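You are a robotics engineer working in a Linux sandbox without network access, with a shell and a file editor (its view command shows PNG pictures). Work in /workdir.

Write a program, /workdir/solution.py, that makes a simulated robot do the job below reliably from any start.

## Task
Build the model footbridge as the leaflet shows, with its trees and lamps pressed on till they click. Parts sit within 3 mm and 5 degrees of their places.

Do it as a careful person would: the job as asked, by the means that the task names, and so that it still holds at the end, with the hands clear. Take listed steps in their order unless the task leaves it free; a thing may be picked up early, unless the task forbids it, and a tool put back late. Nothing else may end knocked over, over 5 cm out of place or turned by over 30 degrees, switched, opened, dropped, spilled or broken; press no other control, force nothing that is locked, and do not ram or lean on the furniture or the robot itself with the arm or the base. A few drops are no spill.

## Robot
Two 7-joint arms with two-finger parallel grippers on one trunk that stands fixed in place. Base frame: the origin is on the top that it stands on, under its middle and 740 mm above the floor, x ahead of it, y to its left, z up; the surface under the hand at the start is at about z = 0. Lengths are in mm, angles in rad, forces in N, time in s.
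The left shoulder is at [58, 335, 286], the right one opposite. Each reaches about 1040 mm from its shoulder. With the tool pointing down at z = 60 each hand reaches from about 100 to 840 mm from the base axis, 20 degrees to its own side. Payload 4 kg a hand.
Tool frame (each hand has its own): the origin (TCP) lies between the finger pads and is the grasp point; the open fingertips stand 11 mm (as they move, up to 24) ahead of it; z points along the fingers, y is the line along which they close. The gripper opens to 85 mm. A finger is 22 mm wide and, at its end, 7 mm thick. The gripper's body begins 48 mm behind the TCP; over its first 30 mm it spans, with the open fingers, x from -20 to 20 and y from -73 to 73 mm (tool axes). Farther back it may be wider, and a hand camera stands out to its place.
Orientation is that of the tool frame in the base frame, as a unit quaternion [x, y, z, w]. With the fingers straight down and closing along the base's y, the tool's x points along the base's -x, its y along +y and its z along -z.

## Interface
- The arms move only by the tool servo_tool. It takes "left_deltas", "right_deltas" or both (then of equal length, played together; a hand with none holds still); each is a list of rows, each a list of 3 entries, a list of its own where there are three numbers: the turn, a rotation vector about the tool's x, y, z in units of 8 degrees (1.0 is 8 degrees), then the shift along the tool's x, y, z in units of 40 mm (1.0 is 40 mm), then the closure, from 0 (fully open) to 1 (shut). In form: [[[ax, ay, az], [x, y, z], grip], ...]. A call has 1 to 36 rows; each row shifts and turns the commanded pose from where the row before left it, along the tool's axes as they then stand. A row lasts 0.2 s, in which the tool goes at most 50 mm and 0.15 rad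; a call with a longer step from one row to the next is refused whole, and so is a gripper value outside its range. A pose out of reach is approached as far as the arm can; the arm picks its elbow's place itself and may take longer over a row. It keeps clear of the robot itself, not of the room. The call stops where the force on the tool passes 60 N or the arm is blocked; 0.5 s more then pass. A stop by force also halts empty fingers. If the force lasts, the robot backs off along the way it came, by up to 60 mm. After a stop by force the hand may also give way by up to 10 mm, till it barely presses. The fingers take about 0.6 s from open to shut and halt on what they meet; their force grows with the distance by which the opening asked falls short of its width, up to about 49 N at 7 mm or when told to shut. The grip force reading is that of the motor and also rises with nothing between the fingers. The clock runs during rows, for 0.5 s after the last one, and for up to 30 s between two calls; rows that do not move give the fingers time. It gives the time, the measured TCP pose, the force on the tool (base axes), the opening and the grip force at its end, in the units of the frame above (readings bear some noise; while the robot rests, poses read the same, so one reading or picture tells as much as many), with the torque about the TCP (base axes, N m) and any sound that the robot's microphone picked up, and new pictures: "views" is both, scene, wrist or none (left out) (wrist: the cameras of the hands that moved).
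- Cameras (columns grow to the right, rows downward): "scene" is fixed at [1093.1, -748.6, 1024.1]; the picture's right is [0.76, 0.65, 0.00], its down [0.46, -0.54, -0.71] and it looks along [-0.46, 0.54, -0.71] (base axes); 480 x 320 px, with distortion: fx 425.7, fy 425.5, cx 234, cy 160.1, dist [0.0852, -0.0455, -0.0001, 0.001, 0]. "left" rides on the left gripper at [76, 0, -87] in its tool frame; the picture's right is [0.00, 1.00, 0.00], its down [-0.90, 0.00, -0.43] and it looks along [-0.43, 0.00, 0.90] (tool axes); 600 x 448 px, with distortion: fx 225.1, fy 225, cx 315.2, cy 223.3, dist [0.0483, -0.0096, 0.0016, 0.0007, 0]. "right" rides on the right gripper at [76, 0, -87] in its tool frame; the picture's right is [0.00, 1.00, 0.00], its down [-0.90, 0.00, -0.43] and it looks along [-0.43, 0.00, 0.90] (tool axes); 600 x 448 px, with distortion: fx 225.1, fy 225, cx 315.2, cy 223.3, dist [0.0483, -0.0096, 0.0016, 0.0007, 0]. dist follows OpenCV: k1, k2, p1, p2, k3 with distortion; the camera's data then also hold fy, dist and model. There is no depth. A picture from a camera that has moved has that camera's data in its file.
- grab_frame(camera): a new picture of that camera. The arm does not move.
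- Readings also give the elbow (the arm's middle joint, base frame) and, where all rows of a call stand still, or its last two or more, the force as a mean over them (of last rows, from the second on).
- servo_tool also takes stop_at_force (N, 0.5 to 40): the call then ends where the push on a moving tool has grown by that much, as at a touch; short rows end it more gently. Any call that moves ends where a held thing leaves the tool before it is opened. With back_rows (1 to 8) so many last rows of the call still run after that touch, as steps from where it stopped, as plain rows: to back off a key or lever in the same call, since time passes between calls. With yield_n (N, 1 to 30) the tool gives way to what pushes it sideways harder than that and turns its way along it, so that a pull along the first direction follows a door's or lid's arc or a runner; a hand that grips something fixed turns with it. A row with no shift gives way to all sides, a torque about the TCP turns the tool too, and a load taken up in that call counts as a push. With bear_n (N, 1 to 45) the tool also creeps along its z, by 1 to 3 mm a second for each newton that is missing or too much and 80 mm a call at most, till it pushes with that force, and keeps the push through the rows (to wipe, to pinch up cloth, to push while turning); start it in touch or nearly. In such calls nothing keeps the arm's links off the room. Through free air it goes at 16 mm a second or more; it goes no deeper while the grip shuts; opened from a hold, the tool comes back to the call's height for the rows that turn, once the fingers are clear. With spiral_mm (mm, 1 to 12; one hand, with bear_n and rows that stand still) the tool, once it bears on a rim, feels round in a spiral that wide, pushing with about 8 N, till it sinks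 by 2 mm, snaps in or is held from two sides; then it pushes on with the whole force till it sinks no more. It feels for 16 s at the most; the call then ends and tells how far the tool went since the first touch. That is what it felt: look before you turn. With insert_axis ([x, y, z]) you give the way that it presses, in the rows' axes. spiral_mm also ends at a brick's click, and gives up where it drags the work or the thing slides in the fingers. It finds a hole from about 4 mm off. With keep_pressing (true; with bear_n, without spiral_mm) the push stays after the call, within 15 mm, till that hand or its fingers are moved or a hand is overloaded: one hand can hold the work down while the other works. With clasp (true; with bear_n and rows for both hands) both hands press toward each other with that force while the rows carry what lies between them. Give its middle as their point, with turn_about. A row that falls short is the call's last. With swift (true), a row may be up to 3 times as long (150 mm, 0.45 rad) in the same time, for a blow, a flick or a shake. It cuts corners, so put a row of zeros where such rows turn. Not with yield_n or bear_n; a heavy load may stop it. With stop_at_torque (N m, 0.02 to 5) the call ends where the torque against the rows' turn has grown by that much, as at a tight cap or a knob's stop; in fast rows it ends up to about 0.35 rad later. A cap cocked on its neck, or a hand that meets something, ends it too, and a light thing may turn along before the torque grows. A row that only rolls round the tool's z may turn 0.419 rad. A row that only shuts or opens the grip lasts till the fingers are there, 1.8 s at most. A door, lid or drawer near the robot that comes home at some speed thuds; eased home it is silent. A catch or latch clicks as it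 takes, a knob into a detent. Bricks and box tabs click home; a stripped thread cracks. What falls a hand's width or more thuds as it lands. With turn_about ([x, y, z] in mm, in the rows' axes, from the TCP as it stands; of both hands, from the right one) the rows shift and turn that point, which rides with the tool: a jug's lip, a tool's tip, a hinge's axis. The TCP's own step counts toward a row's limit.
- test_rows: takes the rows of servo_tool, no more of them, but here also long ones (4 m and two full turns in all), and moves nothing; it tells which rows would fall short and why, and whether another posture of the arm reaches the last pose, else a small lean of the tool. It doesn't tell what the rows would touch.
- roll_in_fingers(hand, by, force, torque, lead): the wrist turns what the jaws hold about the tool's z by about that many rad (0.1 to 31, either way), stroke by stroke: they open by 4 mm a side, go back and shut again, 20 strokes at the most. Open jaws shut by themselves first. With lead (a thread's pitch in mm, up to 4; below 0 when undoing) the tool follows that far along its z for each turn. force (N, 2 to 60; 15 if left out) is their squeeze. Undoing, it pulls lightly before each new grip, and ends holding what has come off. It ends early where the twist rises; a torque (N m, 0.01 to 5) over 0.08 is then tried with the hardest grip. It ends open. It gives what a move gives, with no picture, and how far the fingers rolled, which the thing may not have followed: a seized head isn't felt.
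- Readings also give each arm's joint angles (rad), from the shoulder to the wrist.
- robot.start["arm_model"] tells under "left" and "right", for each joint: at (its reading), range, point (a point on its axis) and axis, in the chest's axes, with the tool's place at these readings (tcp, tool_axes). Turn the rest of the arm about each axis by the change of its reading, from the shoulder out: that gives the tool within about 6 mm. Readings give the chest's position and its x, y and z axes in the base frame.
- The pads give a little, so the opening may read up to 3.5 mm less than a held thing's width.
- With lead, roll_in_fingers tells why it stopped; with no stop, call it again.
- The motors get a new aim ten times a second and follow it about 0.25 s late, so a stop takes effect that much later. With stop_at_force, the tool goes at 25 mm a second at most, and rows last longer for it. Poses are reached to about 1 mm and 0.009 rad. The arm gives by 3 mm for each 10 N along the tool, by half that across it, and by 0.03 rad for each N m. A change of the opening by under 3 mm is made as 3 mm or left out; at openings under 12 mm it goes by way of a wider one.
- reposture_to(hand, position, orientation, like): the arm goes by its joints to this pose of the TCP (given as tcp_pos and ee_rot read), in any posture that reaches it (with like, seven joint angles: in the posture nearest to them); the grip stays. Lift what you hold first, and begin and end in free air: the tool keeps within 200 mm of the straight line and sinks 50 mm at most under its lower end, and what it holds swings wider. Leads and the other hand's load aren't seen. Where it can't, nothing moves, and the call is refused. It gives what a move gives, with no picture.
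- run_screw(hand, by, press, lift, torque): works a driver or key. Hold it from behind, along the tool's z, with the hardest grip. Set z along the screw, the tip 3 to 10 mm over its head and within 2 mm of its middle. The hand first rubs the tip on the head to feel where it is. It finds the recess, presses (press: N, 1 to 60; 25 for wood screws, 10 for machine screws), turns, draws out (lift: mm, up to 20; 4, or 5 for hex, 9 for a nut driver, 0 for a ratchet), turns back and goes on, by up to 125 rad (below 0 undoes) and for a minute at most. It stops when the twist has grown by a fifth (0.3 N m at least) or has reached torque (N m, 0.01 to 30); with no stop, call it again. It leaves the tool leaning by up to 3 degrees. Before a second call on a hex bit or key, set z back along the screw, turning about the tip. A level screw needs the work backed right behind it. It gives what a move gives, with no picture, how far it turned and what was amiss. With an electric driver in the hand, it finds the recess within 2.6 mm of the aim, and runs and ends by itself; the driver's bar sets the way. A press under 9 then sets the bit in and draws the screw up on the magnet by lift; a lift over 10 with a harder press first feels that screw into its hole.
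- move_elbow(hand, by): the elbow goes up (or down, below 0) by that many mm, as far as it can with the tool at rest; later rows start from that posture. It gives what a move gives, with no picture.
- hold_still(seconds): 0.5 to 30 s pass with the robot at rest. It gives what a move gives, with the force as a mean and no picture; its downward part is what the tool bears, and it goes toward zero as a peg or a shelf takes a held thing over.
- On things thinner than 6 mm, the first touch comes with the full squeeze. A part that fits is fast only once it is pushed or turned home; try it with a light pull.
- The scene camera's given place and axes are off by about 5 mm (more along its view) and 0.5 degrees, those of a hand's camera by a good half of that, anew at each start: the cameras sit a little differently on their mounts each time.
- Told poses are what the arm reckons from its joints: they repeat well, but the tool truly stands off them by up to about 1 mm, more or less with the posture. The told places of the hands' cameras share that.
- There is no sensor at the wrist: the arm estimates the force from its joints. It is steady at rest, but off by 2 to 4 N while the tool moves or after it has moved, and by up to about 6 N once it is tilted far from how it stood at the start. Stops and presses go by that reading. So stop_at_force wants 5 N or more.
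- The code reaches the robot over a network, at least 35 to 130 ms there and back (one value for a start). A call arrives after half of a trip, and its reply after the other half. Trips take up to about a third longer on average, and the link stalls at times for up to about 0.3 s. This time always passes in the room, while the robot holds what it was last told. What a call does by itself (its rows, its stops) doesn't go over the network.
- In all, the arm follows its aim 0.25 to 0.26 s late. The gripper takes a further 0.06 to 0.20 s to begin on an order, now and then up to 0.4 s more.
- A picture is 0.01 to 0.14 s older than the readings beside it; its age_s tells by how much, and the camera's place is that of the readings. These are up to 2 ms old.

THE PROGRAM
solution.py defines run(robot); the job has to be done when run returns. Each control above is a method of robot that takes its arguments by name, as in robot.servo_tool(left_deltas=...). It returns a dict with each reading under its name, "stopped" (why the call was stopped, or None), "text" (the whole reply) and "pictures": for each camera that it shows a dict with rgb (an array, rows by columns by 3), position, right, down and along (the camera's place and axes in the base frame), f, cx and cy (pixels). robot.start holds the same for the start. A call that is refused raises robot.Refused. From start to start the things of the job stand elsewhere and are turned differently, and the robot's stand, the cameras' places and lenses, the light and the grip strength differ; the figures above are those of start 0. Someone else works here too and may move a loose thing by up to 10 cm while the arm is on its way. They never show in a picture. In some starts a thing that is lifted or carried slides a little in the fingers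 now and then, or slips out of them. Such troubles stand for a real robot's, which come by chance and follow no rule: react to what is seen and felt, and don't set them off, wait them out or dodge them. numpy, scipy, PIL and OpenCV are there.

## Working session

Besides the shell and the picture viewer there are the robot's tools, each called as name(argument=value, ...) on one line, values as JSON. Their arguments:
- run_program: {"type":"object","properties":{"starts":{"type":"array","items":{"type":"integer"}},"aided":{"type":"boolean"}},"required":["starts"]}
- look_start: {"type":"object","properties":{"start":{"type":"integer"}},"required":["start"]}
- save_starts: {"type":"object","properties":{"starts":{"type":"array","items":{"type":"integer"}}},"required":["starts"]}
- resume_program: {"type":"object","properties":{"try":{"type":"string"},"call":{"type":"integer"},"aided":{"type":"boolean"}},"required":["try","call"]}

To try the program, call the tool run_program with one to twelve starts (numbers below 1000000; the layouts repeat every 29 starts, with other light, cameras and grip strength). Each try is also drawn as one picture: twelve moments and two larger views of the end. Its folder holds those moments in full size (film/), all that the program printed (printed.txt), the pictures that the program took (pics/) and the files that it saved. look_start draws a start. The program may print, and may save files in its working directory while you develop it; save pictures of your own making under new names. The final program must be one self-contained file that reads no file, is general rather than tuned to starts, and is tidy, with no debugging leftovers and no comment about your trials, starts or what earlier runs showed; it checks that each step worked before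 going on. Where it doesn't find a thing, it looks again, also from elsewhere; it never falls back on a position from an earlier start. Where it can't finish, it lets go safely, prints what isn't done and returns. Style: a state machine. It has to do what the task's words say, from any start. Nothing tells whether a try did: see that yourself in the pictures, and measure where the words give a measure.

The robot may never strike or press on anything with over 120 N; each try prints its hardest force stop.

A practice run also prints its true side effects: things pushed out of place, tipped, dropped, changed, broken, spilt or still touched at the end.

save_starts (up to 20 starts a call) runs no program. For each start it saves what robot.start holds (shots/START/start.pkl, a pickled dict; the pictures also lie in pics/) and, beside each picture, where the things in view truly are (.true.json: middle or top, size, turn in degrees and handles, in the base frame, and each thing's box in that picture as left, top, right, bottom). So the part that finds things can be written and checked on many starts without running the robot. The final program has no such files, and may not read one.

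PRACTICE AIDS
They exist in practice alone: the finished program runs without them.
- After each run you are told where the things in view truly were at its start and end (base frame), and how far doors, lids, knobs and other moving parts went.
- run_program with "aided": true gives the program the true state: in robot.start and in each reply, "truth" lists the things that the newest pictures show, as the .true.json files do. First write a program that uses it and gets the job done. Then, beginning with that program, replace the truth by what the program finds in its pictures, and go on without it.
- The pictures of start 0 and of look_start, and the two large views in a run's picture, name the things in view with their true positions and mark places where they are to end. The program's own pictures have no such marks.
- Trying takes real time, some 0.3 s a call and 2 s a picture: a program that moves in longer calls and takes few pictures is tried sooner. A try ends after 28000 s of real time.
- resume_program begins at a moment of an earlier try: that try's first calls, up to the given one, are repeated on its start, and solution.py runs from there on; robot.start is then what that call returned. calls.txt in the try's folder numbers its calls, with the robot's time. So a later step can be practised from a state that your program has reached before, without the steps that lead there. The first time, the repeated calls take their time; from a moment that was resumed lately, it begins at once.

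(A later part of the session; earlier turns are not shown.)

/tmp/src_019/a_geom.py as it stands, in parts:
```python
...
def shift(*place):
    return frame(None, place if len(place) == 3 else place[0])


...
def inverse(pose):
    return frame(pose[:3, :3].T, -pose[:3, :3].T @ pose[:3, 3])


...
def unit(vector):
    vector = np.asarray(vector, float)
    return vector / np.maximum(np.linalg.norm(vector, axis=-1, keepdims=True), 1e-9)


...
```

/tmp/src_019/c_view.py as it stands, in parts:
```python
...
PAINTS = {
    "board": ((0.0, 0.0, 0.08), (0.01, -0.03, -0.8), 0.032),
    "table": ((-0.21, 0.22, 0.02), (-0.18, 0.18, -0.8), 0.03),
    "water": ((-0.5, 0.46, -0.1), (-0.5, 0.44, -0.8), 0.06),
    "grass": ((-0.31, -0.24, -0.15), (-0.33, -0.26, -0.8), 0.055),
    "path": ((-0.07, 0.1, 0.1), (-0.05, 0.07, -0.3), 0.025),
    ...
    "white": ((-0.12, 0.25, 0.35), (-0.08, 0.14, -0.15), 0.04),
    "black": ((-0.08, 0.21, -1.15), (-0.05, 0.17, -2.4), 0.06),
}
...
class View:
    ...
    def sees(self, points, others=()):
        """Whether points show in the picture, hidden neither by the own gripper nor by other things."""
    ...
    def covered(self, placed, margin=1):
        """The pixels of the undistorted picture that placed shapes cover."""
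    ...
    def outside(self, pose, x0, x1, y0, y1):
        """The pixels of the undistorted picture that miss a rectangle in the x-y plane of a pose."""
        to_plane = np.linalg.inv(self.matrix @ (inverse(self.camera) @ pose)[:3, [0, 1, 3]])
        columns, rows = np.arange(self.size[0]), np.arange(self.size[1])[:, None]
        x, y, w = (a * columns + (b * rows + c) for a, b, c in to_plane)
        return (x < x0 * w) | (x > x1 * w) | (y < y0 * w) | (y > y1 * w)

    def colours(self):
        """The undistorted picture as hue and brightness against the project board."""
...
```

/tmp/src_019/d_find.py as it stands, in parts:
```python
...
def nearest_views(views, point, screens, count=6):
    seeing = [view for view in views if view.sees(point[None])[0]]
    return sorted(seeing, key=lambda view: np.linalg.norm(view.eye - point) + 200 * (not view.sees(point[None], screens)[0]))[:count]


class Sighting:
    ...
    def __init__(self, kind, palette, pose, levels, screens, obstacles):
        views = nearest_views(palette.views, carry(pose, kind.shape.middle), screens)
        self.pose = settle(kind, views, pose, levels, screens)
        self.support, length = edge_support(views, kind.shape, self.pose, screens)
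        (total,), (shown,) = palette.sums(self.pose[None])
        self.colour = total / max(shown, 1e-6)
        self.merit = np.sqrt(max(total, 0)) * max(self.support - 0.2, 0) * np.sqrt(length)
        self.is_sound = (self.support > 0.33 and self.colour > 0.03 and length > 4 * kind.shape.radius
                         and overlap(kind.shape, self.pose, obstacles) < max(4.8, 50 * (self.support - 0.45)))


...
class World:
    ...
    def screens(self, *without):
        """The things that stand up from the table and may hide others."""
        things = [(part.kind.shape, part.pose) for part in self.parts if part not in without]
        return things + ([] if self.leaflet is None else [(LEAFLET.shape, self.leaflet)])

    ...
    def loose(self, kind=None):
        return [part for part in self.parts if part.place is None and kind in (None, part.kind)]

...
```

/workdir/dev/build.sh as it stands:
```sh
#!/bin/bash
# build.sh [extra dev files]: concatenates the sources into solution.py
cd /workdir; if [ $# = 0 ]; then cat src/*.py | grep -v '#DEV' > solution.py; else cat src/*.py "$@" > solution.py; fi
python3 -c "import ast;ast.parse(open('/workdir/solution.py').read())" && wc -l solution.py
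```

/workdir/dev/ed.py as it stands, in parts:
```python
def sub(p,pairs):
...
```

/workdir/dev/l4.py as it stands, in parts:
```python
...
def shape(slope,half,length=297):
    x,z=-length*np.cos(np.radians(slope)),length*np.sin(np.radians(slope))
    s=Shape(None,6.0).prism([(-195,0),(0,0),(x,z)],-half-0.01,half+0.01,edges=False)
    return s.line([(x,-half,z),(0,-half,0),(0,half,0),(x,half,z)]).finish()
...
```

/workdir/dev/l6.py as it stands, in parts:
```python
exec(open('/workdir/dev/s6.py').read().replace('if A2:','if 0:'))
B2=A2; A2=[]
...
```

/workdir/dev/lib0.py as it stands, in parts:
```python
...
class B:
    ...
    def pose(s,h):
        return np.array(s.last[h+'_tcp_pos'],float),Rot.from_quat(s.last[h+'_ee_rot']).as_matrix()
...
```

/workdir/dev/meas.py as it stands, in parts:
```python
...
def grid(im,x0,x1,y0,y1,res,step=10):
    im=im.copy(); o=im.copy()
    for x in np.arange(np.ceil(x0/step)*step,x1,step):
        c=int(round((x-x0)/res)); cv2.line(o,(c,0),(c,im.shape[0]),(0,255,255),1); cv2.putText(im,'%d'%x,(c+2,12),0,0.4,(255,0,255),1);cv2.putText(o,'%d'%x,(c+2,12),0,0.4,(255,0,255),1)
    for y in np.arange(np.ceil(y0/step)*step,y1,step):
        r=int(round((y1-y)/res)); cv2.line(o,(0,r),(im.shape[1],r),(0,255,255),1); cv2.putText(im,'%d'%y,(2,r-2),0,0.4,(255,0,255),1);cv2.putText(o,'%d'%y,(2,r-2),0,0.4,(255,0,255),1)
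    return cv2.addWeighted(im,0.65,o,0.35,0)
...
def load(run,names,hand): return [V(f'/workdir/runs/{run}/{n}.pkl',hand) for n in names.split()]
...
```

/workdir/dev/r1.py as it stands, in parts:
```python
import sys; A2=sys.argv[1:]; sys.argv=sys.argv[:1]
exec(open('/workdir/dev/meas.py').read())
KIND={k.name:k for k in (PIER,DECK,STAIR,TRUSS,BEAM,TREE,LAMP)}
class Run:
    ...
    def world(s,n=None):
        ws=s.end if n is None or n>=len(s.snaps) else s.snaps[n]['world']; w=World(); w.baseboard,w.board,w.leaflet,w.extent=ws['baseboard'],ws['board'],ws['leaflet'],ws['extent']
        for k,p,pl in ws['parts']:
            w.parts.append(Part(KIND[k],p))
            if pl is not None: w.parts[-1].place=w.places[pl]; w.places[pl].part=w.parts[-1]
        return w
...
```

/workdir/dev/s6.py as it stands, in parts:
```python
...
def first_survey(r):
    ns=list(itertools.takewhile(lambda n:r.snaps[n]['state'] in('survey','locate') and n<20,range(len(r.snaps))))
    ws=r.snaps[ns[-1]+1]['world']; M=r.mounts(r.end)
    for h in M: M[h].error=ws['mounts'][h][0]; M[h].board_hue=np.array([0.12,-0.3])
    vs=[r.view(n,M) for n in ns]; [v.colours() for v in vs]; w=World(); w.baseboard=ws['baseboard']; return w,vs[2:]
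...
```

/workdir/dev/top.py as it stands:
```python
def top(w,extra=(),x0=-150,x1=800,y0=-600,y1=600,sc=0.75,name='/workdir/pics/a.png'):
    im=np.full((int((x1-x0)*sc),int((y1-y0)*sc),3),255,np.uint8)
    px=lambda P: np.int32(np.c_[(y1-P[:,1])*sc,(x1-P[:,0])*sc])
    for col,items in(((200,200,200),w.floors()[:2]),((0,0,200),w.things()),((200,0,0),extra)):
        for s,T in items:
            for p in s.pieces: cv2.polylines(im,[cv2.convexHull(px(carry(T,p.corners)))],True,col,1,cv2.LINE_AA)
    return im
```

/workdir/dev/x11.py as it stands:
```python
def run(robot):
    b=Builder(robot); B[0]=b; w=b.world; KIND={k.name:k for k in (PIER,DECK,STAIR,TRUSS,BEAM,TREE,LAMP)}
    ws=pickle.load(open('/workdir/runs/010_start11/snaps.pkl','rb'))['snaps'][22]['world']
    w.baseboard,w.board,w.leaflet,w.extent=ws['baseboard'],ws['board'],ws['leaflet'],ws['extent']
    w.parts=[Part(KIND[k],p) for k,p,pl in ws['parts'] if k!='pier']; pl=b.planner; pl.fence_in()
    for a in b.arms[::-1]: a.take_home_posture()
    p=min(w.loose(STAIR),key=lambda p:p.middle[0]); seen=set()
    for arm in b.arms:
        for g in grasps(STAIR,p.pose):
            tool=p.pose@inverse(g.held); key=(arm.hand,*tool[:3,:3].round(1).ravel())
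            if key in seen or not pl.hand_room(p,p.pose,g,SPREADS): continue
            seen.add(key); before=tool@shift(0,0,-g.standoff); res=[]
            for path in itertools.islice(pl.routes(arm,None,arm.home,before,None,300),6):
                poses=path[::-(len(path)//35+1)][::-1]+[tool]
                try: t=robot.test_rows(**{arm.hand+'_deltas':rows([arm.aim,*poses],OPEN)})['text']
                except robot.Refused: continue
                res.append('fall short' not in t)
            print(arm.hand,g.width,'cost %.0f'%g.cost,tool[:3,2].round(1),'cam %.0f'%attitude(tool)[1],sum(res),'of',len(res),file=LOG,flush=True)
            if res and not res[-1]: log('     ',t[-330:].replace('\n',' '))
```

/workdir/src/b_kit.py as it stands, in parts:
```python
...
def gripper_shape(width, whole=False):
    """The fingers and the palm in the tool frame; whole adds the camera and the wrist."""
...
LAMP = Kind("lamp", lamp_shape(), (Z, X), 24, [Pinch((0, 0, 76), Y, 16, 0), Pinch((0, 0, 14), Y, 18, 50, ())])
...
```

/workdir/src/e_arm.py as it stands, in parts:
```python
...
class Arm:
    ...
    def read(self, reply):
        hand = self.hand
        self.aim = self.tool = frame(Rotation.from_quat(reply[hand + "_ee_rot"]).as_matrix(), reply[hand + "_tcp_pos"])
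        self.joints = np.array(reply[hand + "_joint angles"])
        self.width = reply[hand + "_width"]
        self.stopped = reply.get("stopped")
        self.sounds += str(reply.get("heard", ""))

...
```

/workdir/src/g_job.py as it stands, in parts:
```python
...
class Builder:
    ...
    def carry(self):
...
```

```bash
cd /workdir && cat > /tmp/t2.py <<'E'
exec(open('/workdir/dev/s6.py').read())
import os
out=[]; bg=[]
runs=[d.split('/')[-1] for d in sorted(glob.glob('/workdir/runs/01[23689]_*')+glob.glob('/workdir/runs/017_*')) if os.path.exists(d+'/snaps.pkl')]
for name in runs:
    try:
        r=Run(name); w,vs=first_survey(r); w=r.world(20)
    except Exception as e: continue
    pts,nrm,paints=LAMP.shape.skin
    for p in w.loose(LAMP):
        for v in nearest_views(vs,p.middle,w.screens(p)):
            col=v.colours(); P=carry(p.pose,pts); N=unit(nrm)@p.pose[:3,:3].T
            cs=np.sum(N*unit(v.eye-P),1)
            ok=(cs>0.3)&(paints=='black')&v.sees(P,w.screens(p))
            loc=carry(inverse(v.camera),P[ok]); px=np.round(loc[:,:2]/loc[:,2:]*v.focal+v.centre).astype(int)
            good=np.all((px>0)&(px<v.size-1),1)
            out+= [[*col[y,x],z,runs.index(name)] for (x,y),z in zip(px[good],pts[ok][good][:,2])]
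    for v in vs[::3]:
        col=v.colours(); m=~(v.covered(w.screens(),3)|v.covered([(gripper_shape(85),v.tool)],6)|v.outside(w.board@shift(0,0,-12),*w.extent))
        c=col[m]; bg.append(c[np.random.choice(len(c),3000)])
out=np.array(out); bg=np.vstack(bg); np.savez('/tmp/lampcol.npz',out=out,bg=bg); print(len(runs),out.shape,bg.shape)
import matplotlib; matplotlib.use('Agg'); import matplotlib.pyplot as plt
f,a=plt.subplots(1,2,figsize=(13,6))
for i in (0,1):
    a[i].scatter(bg[::4,2],bg[::4,i],s=1,c='k',alpha=0.15); a[i].scatter(out[:,2],out[:,i],s=2,c=out[:,3],cmap='jet',alpha=0.6); a[i].set_xlim(-2.8,0.6); a[i].set_ylim(-0.4,0.5); a[i].grid()
plt.tight_layout(); plt.savefig('/workdir/pics/a.png',dpi=80)
E
python /tmp/t2.py
```

```text
Traceback (most recent call last):
  File "/tmp/t2.py", line 19, in <module>
    col=v.colours(); m=~(v.covered(w.screens(),3)|v.covered([(gripper_shape(85),v.tool)],6)|v.outside(w.board@shift(0,0,-12),*w.extent))
                                                                                                      ~~~~~~~^~~~~~~~~~~~~~~
ValueError: matmul: Input operand 0 does not have enough dimensions (has 0, gufunc core with signature (n?,k),(k,m?)->(n?,m?) requires 1)
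```

View /workdir/pics/a.png

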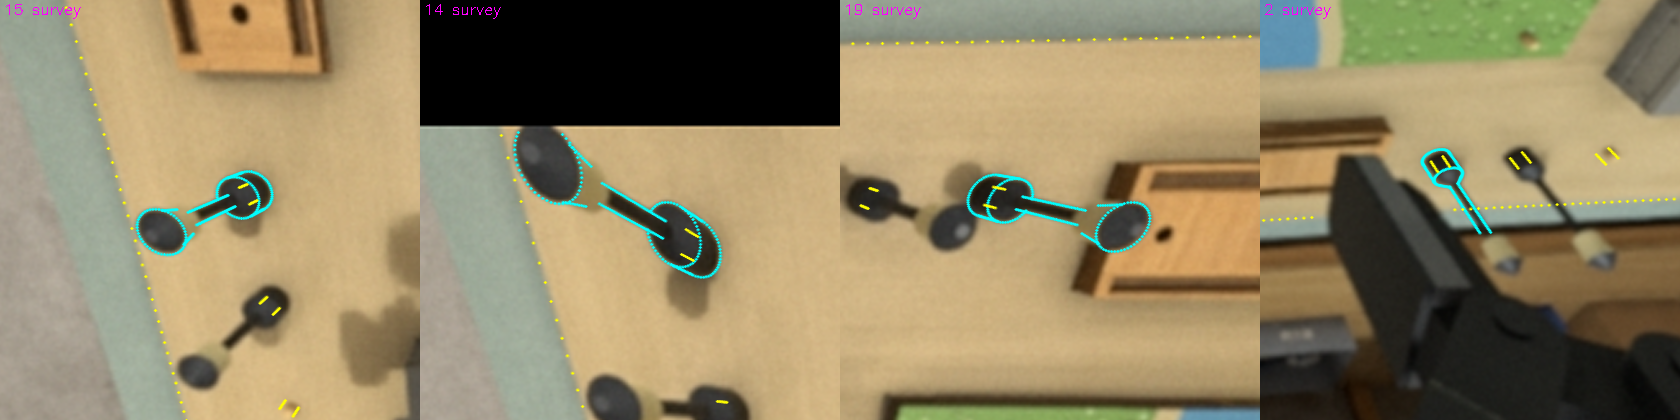

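```bash
cd /workdir && sed -i 's/^    pts,nrm,paints=LAMP.shape.skin/    if w.board is None or w.extent is None: continue\n    pts,nrm,paints=LAMP.shape.skin/' /tmp/t2.py && python /tmp/t2.py
```

```text
40 (12593, 5) (702000, 3)Traceback (most recent call last):
  File "/tmp/t2.py", line 23, in <module>
    import matplotlib; matplotlib.use('Agg'); import matplotlib.pyplot as plt
    ^^^^^^^^^^^^^^^^^
ModuleNotFoundError: No module named 'matplotlib'
```

View /workdir/pics/a.png

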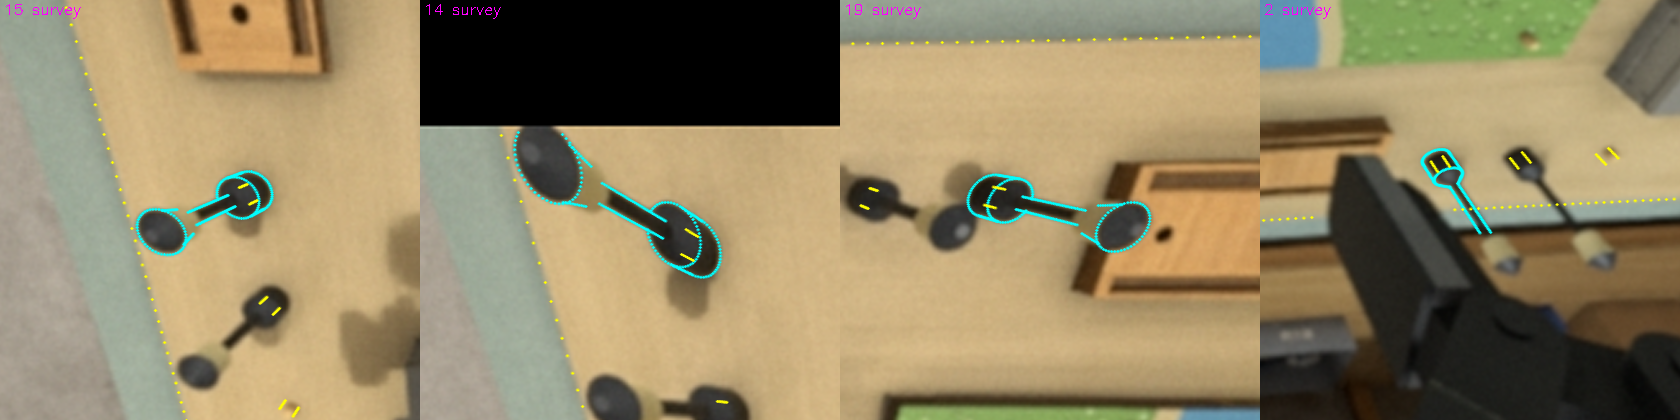

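```bash
cd /workdir && cat > /tmp/t3.py <<'E'
exec(open('/workdir/dev/meas.py').read())
D=np.load('/tmp/lampcol.npz'); out,bg=D['out'],D['bg']
print('bright  n_lamp  r/g(10,50,90)  b/g(10,50,90) | bg share, r/g, b/g')
for lo in np.arange(-2.4,-0.2,0.2):
    m=(out[:,2]>lo)&(out[:,2]<=lo+0.2); b=(bg[:,2]>lo)&(bg[:,2]<=lo+0.2)
    if m.sum()>5: print('%.1f'%lo,m.sum(),np.percentile(out[m,0],[10,50,90]),np.percentile(out[m,1],[10,50,90]),'| %.4f'%b.mean(),np.percentile(bg[b,0],[10,50,90]) if b.any() else '',np.percentile(bg[b,1],[10,50,90]) if b.any() else '')
def ev(col,P,paint):
    shares={}
    for p,(lit,shaded,spread) in P.items():
        scale=np.float32([1/spread,1/spread,1/0.15]); off,way=(col-np.float32(lit))*scale,np.float32(np.subtract(shaded,lit))*scale
        off=off-np.clip(off@way/(way@way),0,1)[...,None]*way; shares[p]=(1+np.sum(off*off,1)/8)**-5
    total=sum(shares.values())-np.minimum(shares['grey'],shares['white'])+0.003
    bare=sum(shares[g] for g in("board","table","water","grass","path") if g!=paint)
    return (130*shares[paint]-70*bare)/total-30
for black in [PAINTS['black'],((-0.1,0.24,-1.0),(0,0.03,-1.7),0.06),((-0.1,0.24,-1.05),(0,0.03,-1.9),0.07),((-0.08,0.2,-1.1),(0,0.03,-1.9),0.08),((-0.06,0.15,-1.2),(0,0.05,-2.0),0.08),((-0.06,0.15,-1.1),(-0.02,0.05,-2.2),0.07)]:
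    P=dict(PAINTS,black=black); e=ev(out[:,:3],P,'black'); per=[e[out[:,4]==i].mean() for i in np.unique(out[:,4])]; b=ev(bg,P,'black')
    print(black,'lamp mean %.0f min %.0f'%(e.mean(),min(per)),'bg>40: %.4f'%(b>40).mean())
E
python /tmp/t3.py
```

```text
bright  n_lamp  r/g(10,50,90)  b/g(10,50,90) | bg share, r/g, b/g
-2.0 39 [-0.    0.03  0.08] [-0.15 -0.03  0.06] | 0.0002 [-0.29 -0.13  0.46] [-0.35  0.19  0.39]
-1.8 322 [-0.04  0.01  0.06] [-0.11  0.01  0.13] | 0.0003 [-0.22 -0.12  0.44] [-0.34  0.14  0.32]
-1.6 1641 [-0.07 -0.01  0.04] [-0.08  0.05  0.18] | 0.0008 [-0.2  -0.01  0.45] [-0.35 -0.05  0.32]
-1.4 2879 [-0.09 -0.02  0.03] [-0.06  0.09  0.23] | 0.0018 [-0.36 -0.01  0.43] [-0.33 -0.03  0.4 ]
-1.2 3224 [-0.13 -0.08  0.02] [-0.04  0.21  0.29] | 0.0039 [-0.38 -0.19  0.38] [-0.29  0.2   0.42]
-1.0 2472 [-0.14 -0.1   0.01] [-0.03  0.23  0.3 ] | 0.0163 [-0.39 -0.2   0.08] [-0.28  0.01  0.44]
-0.8 1007 [-0.14 -0.04  0.01] [-0.03  0.09  0.29] | 0.0663 [-0.4  -0.31  0.02] [-0.28 -0.12  0.45]
-0.6 494 [-0.12 -0.02  0.01] [-0.08  0.05  0.28] | 0.0893 [-0.49 -0.21  0.03] [-0.21  0.18  0.47]
-0.4 362 [-0.11 -0.02 -0.  ] [-0.12 -0.06  0.12] | 0.1723 [-0.35 -0.3   0.  ] [-0.3  -0.15  0.22]
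((-0.08, 0.21, -1.15), (-0.05, 0.17, -2.4), 0.06) lamp mean 21 min 6 bg>40: 0.0032
((-0.1, 0.24, -1.0), (0, 0.03, -1.7), 0.06) lamp mean 42 min 25 bg>40: 0.0026
((-0.1, 0.24, -1.05), (0, 0.03, -1.9), 0.07) lamp mean 39 min 21 bg>40: 0.0031
((-0.08, 0.2, -1.1), (0, 0.03, -1.9), 0.08) lamp mean 43 min 26 bg>40: 0.0030
((-0.06, 0.15, -1.2), (0, 0.05, -2.0), 0.08) lamp mean 39 min 22 bg>40: 0.0023
((-0.06, 0.15, -1.1), (-0.02, 0.05, -2.2), 0.07) lamp mean 40 min 23 bg>40: 0.0022
```

```bash
cd /workdir && R="017_start17 019_start40 016_start33 013_start22 012_start24 018_start62"; ls runs | tr '\n' ' ' | cut -c1-1800; echo; python3 - <<'E'
exec(open('/workdir/dev/ed.py').read())
sub('src/c_view.py',[('"black": ((-0.08, 0.21, -1.15), (-0.05, 0.17, -2.4), 0.06)','"black": ((-0.1, 0.23, -1.0), (0.0, 0.02, -1.8), 0.07)')])
sub('src/d_find.py',[("self.merit = np.sqrt(max(total, 0)) * max(self.support - 0.2, 0) * np.sqrt(length)","self.merit = np.sqrt(max(total + 0.1 * shown, 0)) * max(self.support - 0.2, 0) * np.sqrt(length)"),
 ("self.is_sound = (self.support > 0.33 and self.colour > 0.03 and length > 4 * kind.shape.radius","self.is_sound = (self.support > 0.33 and self.colour > min(0.05, 1.2 - 2 * self.support) and length > 4 * kind.shape.radius")])
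E
nproc
```

```text
003_start0 004_start0 005_start0 005_start11 005_start17 006_start1 006_start10 006_start18 006_start20 006_start22 006_start23 006_start24 006_start25 006_start26 006_start8 007_start0 008_start1 009_start0 009_start1 009_start8 010_start0 010_start11 010_start18 010_start2 010_start25 010_start3 011_start1 011_start10 011_start17 011_start2 011_start3 011_start8 012_start20 012_start22 012_start23 012_start24 012_start26 012_start4 012_start5 012_start6 012_start7 012_start9 013_start12 013_start13 013_start15 013_start16 013_start19 013_start27 013_start28 013_start33 013_start43 013_start49 014_start11 015_start11 016_start29 016_start34 016_start35 016_start36 016_start38 016_start48 016_start52 016_start57 016_start62 017_start1 017_start10 017_start17 017_start2 017_start3 017_start8 018_start2 018_start35 018_start40 018_start62 019_start40 019_start69 020_start12 020_start2 020_start7 021_start12 021_start2 021_start7 

2
```

```bash
cd /workdir && (OMP_NUM_THREADS=1 python dev/s6.py f 017_start17 016_start34 013_start16 012_start24 > /tmp/o1.txt 2>&1 &  OMP_NUM_THREADS=1 python dev/s6.py f 019_start40 018_start62 013_start28 012_start22 > /tmp/o2.txt 2>&1; wait); sleep 20; cat /tmp/o1.txt /tmp/o2.txt | sed 's/\[ */[/g; s/\. */ /g; s/  */ /g; s/s0 /s./g; s/c0 /c./g' | cut -c1-190
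```

```text
017_start17 | [528 -165 ] 90 c.53 e0 62 | [325 -183 ] 3 c.55 e0 44 [-595 585 -197 446 ]
 pier [529 100 36 ] t0 s.61 c.70 [555 162 36 ] t0 s.67 c.71
 deck [614 -165 19 ] t0 s.59 c.94
 stair [545 277 17 ] t90 s.71 c.83 [416 223 38 ] t0 s.55 c.93
 truss [508 -475 55 ] t0 s.57 c.78 [508 -530 55 ] t0 s.58 c.81
 cross beam [573 -327 17 ] t0 s.70 c.85 [609 -425 17 ] t0 s.60 c.91 [671 -460 17 ] t0 s.66 c.94
 tree [447 136 27 ] t90 s.69 c.73 [345 99 18 ] t99 s.63 c.66
 lamp [628 10 54 ] t0 s.67 c.31 [629 65 54 ] t0 s.68 c.19 84s
016_start34 | [516 -68 ] 89 c.57 e0 66 | [293 -41 ] -6 c.52 e0 59 [-591 586 -213 460 ]
 pier [519 197 36 ] t0 s.64 c.71 [550 259 36 ] t0 s.63 c.71
 deck [602 -69 19 ] t0 s.74 c.90
 stair [331 295 32 ] t14 s.65 c.86 [459 361 32 ] t11 s.57 c.88
 truss [493 -378 55 ] t0 s.66 c.78 [492 -433 55 ] t0 s.70 c.88
 cross beam [504 -315 16 ] t0 s.82 c.82 [618 -244 16 ] t0 s.74 c.87 [669 -188 17 ] t0 s.75 c.90
 tree [579 370 15 ] t90 s.62 c.67 [642 322 27 ] t90 s.64 c.71
 lamp [618 105 54 ] t0 s.68 c.39 [619 160 54 ] t0 s.68 c.35 37s
013_start16 | [525 -70 ] 90 c.53 e0 67 | [320 -40 ] 5 c.56 e0 55 [-588 588 -200 467 ]
 pier [547 186 36 ] t0 s.74 c.74 [481 289 36 ] t0 s.66 c.60
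 deck [610 -70 20 ] t0 s.78 c.89
 stair [367 236 38 ] t0 s.59 c.91 [415 343 36 ] t16 s.72 c.92
 truss [505 -435 55 ] t0 s.69 c.92 [505 -380 55 ] t0 s.67 c.74
 cross beam [405 -347 17 ] t0 s.75 c.82 [589 -306 17 ] t0 s.80 c.89 [676 -278 17 ] t0 s.82 c.95
 tree [473 221 27 ] t90 s.79 c.81 [664 245 27 ] t90 s.75 c.80
 lamp [624 105 54 ] t0 s.82 c.54 [624 160 54 ] t0 s.82 c.57 33s
012_start24 | [524 -120 ] 90 c.50 e0 59 | [313 -16 ] -1 c.51 e0 54 [-590 590 -199 460 ]
 pier [509 209 36 ] t0 s.64 c.68 [548 133 36 ] t0 s.60 c.68
 deck [609 -120 19 ] t0 s.52 c.90
 stair [535 306 32 ] t13 s.66 c.90 [690 315 26 ] t0 s.51 c.82
 truss [505 -430 55 ] t0 s.64 c.78 [505 -485 55 ] t0 s.62 c.83
 cross beam [622 -355 17 ] t0 s.71 c.87 [678 -264 17 ] t0 s.70 c.91 [674 -181 17 ] t0 s.60 c.84
 tree [582 238 27 ] t90 s.66 c.72 [424 324 15 ] t90 s.74 c.72
 lamp [624 54 54 ] t0 s.70 c.33 [624 109 54 ] t0 s.73 c.26 82s
019_start40 | [422 39 ] 135 c.48 e0 62 | [279 -149 ] 51 c.52 e0 61 [-591 584 -201 529 ]
 pier [234 226 36 ] t0 s.64 c.59 [158 295 36 ] t0 s.55 c.59
 deck [481 99 20 ] t0 s.65 c.91
 stair [115 79 32 ] t12 s.54 c.93 [1 230 29 ] t21 s.61 c.81
 truss [626 -195 55 ] t0 s.64 c.76 [665 -234 55 ] t0 s.65 c.84
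 cross beam [498 -235 17 ] t0 s.77 c.80 [655 6 17 ] t0 s.73 c.93 [705 -55 17 ] t0 s.71 c.94
 tree [201 348 27 ] t90 s.67 c.74 [315 350 27 ] t90 s.63 c.76
 lamp [329 272 54 ] t0 s.71 c.41 [368 234 54 ] t0 s.67 c.52 102s
018_start62 | [525 -70 ] 90 c.43 e0 61 | [300 -48 ] 1 c.53 e0 52 [-590 590 -197 488 ]
 pier [525 195 36 ] t0 s.76 c.74 [562 279 36 ] t0 s.71 c.79
 deck [599 -48 20 ] t0 s.69 c.86
 stair [484 321 37 ] t0 s.77 c.94 [417 375 25 ] t0 s.71 c.85
 truss [505 -435 55 ] t0 s.66 c.79 [505 -380 55 ] t0 s.62 c.77
 cross beam [470 -325 17 ] t0 s.72 c.79 [618 -277 17 ] t0 s.85 c.93 [673 -370 16 ] t0 s.83 c.72
 tree [372 244 27 ] t90 s.81 c.77 [544 351 17 ] t99 s.79 c.72
 lamp [625 160 54 ] t0 s.80 c.59 [625 105 54 ] t0 s.77 c.58 34s
013_start28 | [521 -69 ] 89 c.46 e0 60 | [323 -23 ] 2 c.54 e0 47 [-591 588 -207 454 ]
 pier [576 236 36 ] t0 s.64 c.73 [494 277 36 ] t0 s.68 c.60
 deck [607 -70 20 ] t0 s.62 c.92
 stair [391 296 38 ] t0 s.58 c.93 [614 380 26 ] t0 s.64 c.84
 truss [497 -434 55 ] t0 s.63 c.86 [498 -379 55 ] t0 s.58 c.71
 cross beam [416 -322 17 ] t0 s.69 c.77 [599 -284 17 ] t0 s.69 c.82 [627 -330 17 ] t0 s.65 c.85
 tree [539 362 15 ] t90 s.71 c.74 [673 269 27 ] t90 s.71 c.71
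 lamp [623 105 54 ] t0 s.70 c.32 [624 160 54 ] t0 s.74 c.37 33s
012_start22 | [525 -69 ] 90 c.53 e0 51 | [304 -34 ] 2 c.51 e0 51 [-589 590 -200 444 ]
 pier [515 181 36 ] t0 s.61 c.68 [577 295 36 ] t0 s.59 c.66
 deck [610 -69 20 ] t1 s.57 c.92
 stair [342 268 33 ] t14 s.56 c.93 [354 339 34 ] t18 s.56 c.91
 truss [504 -434 55 ] t0 s.58 c.89 [504 -379 55 ] t0 s.56 c.73
 cross beam [477 -323 17 ] t0 s.76 c.84 [408 -329 17 ] t0 s.67 c.77 [650 -318 17 ] t0 s.74 c.94
 tree [479 371 15 ] t90 s.64 c.73 [670 379 15 ] t90 s.56 c.71
 lamp [625 106 54 ] t0 s.64 c.47 [626 160 54 ] t0 s.67 c.35 55s
```

```bash
cd /workdir && rm -rf /tmp/src_022 && cp -r src /tmp/src_022 && dev/build.sh dev/hooks.py
```

```text
2395 solution.py
```

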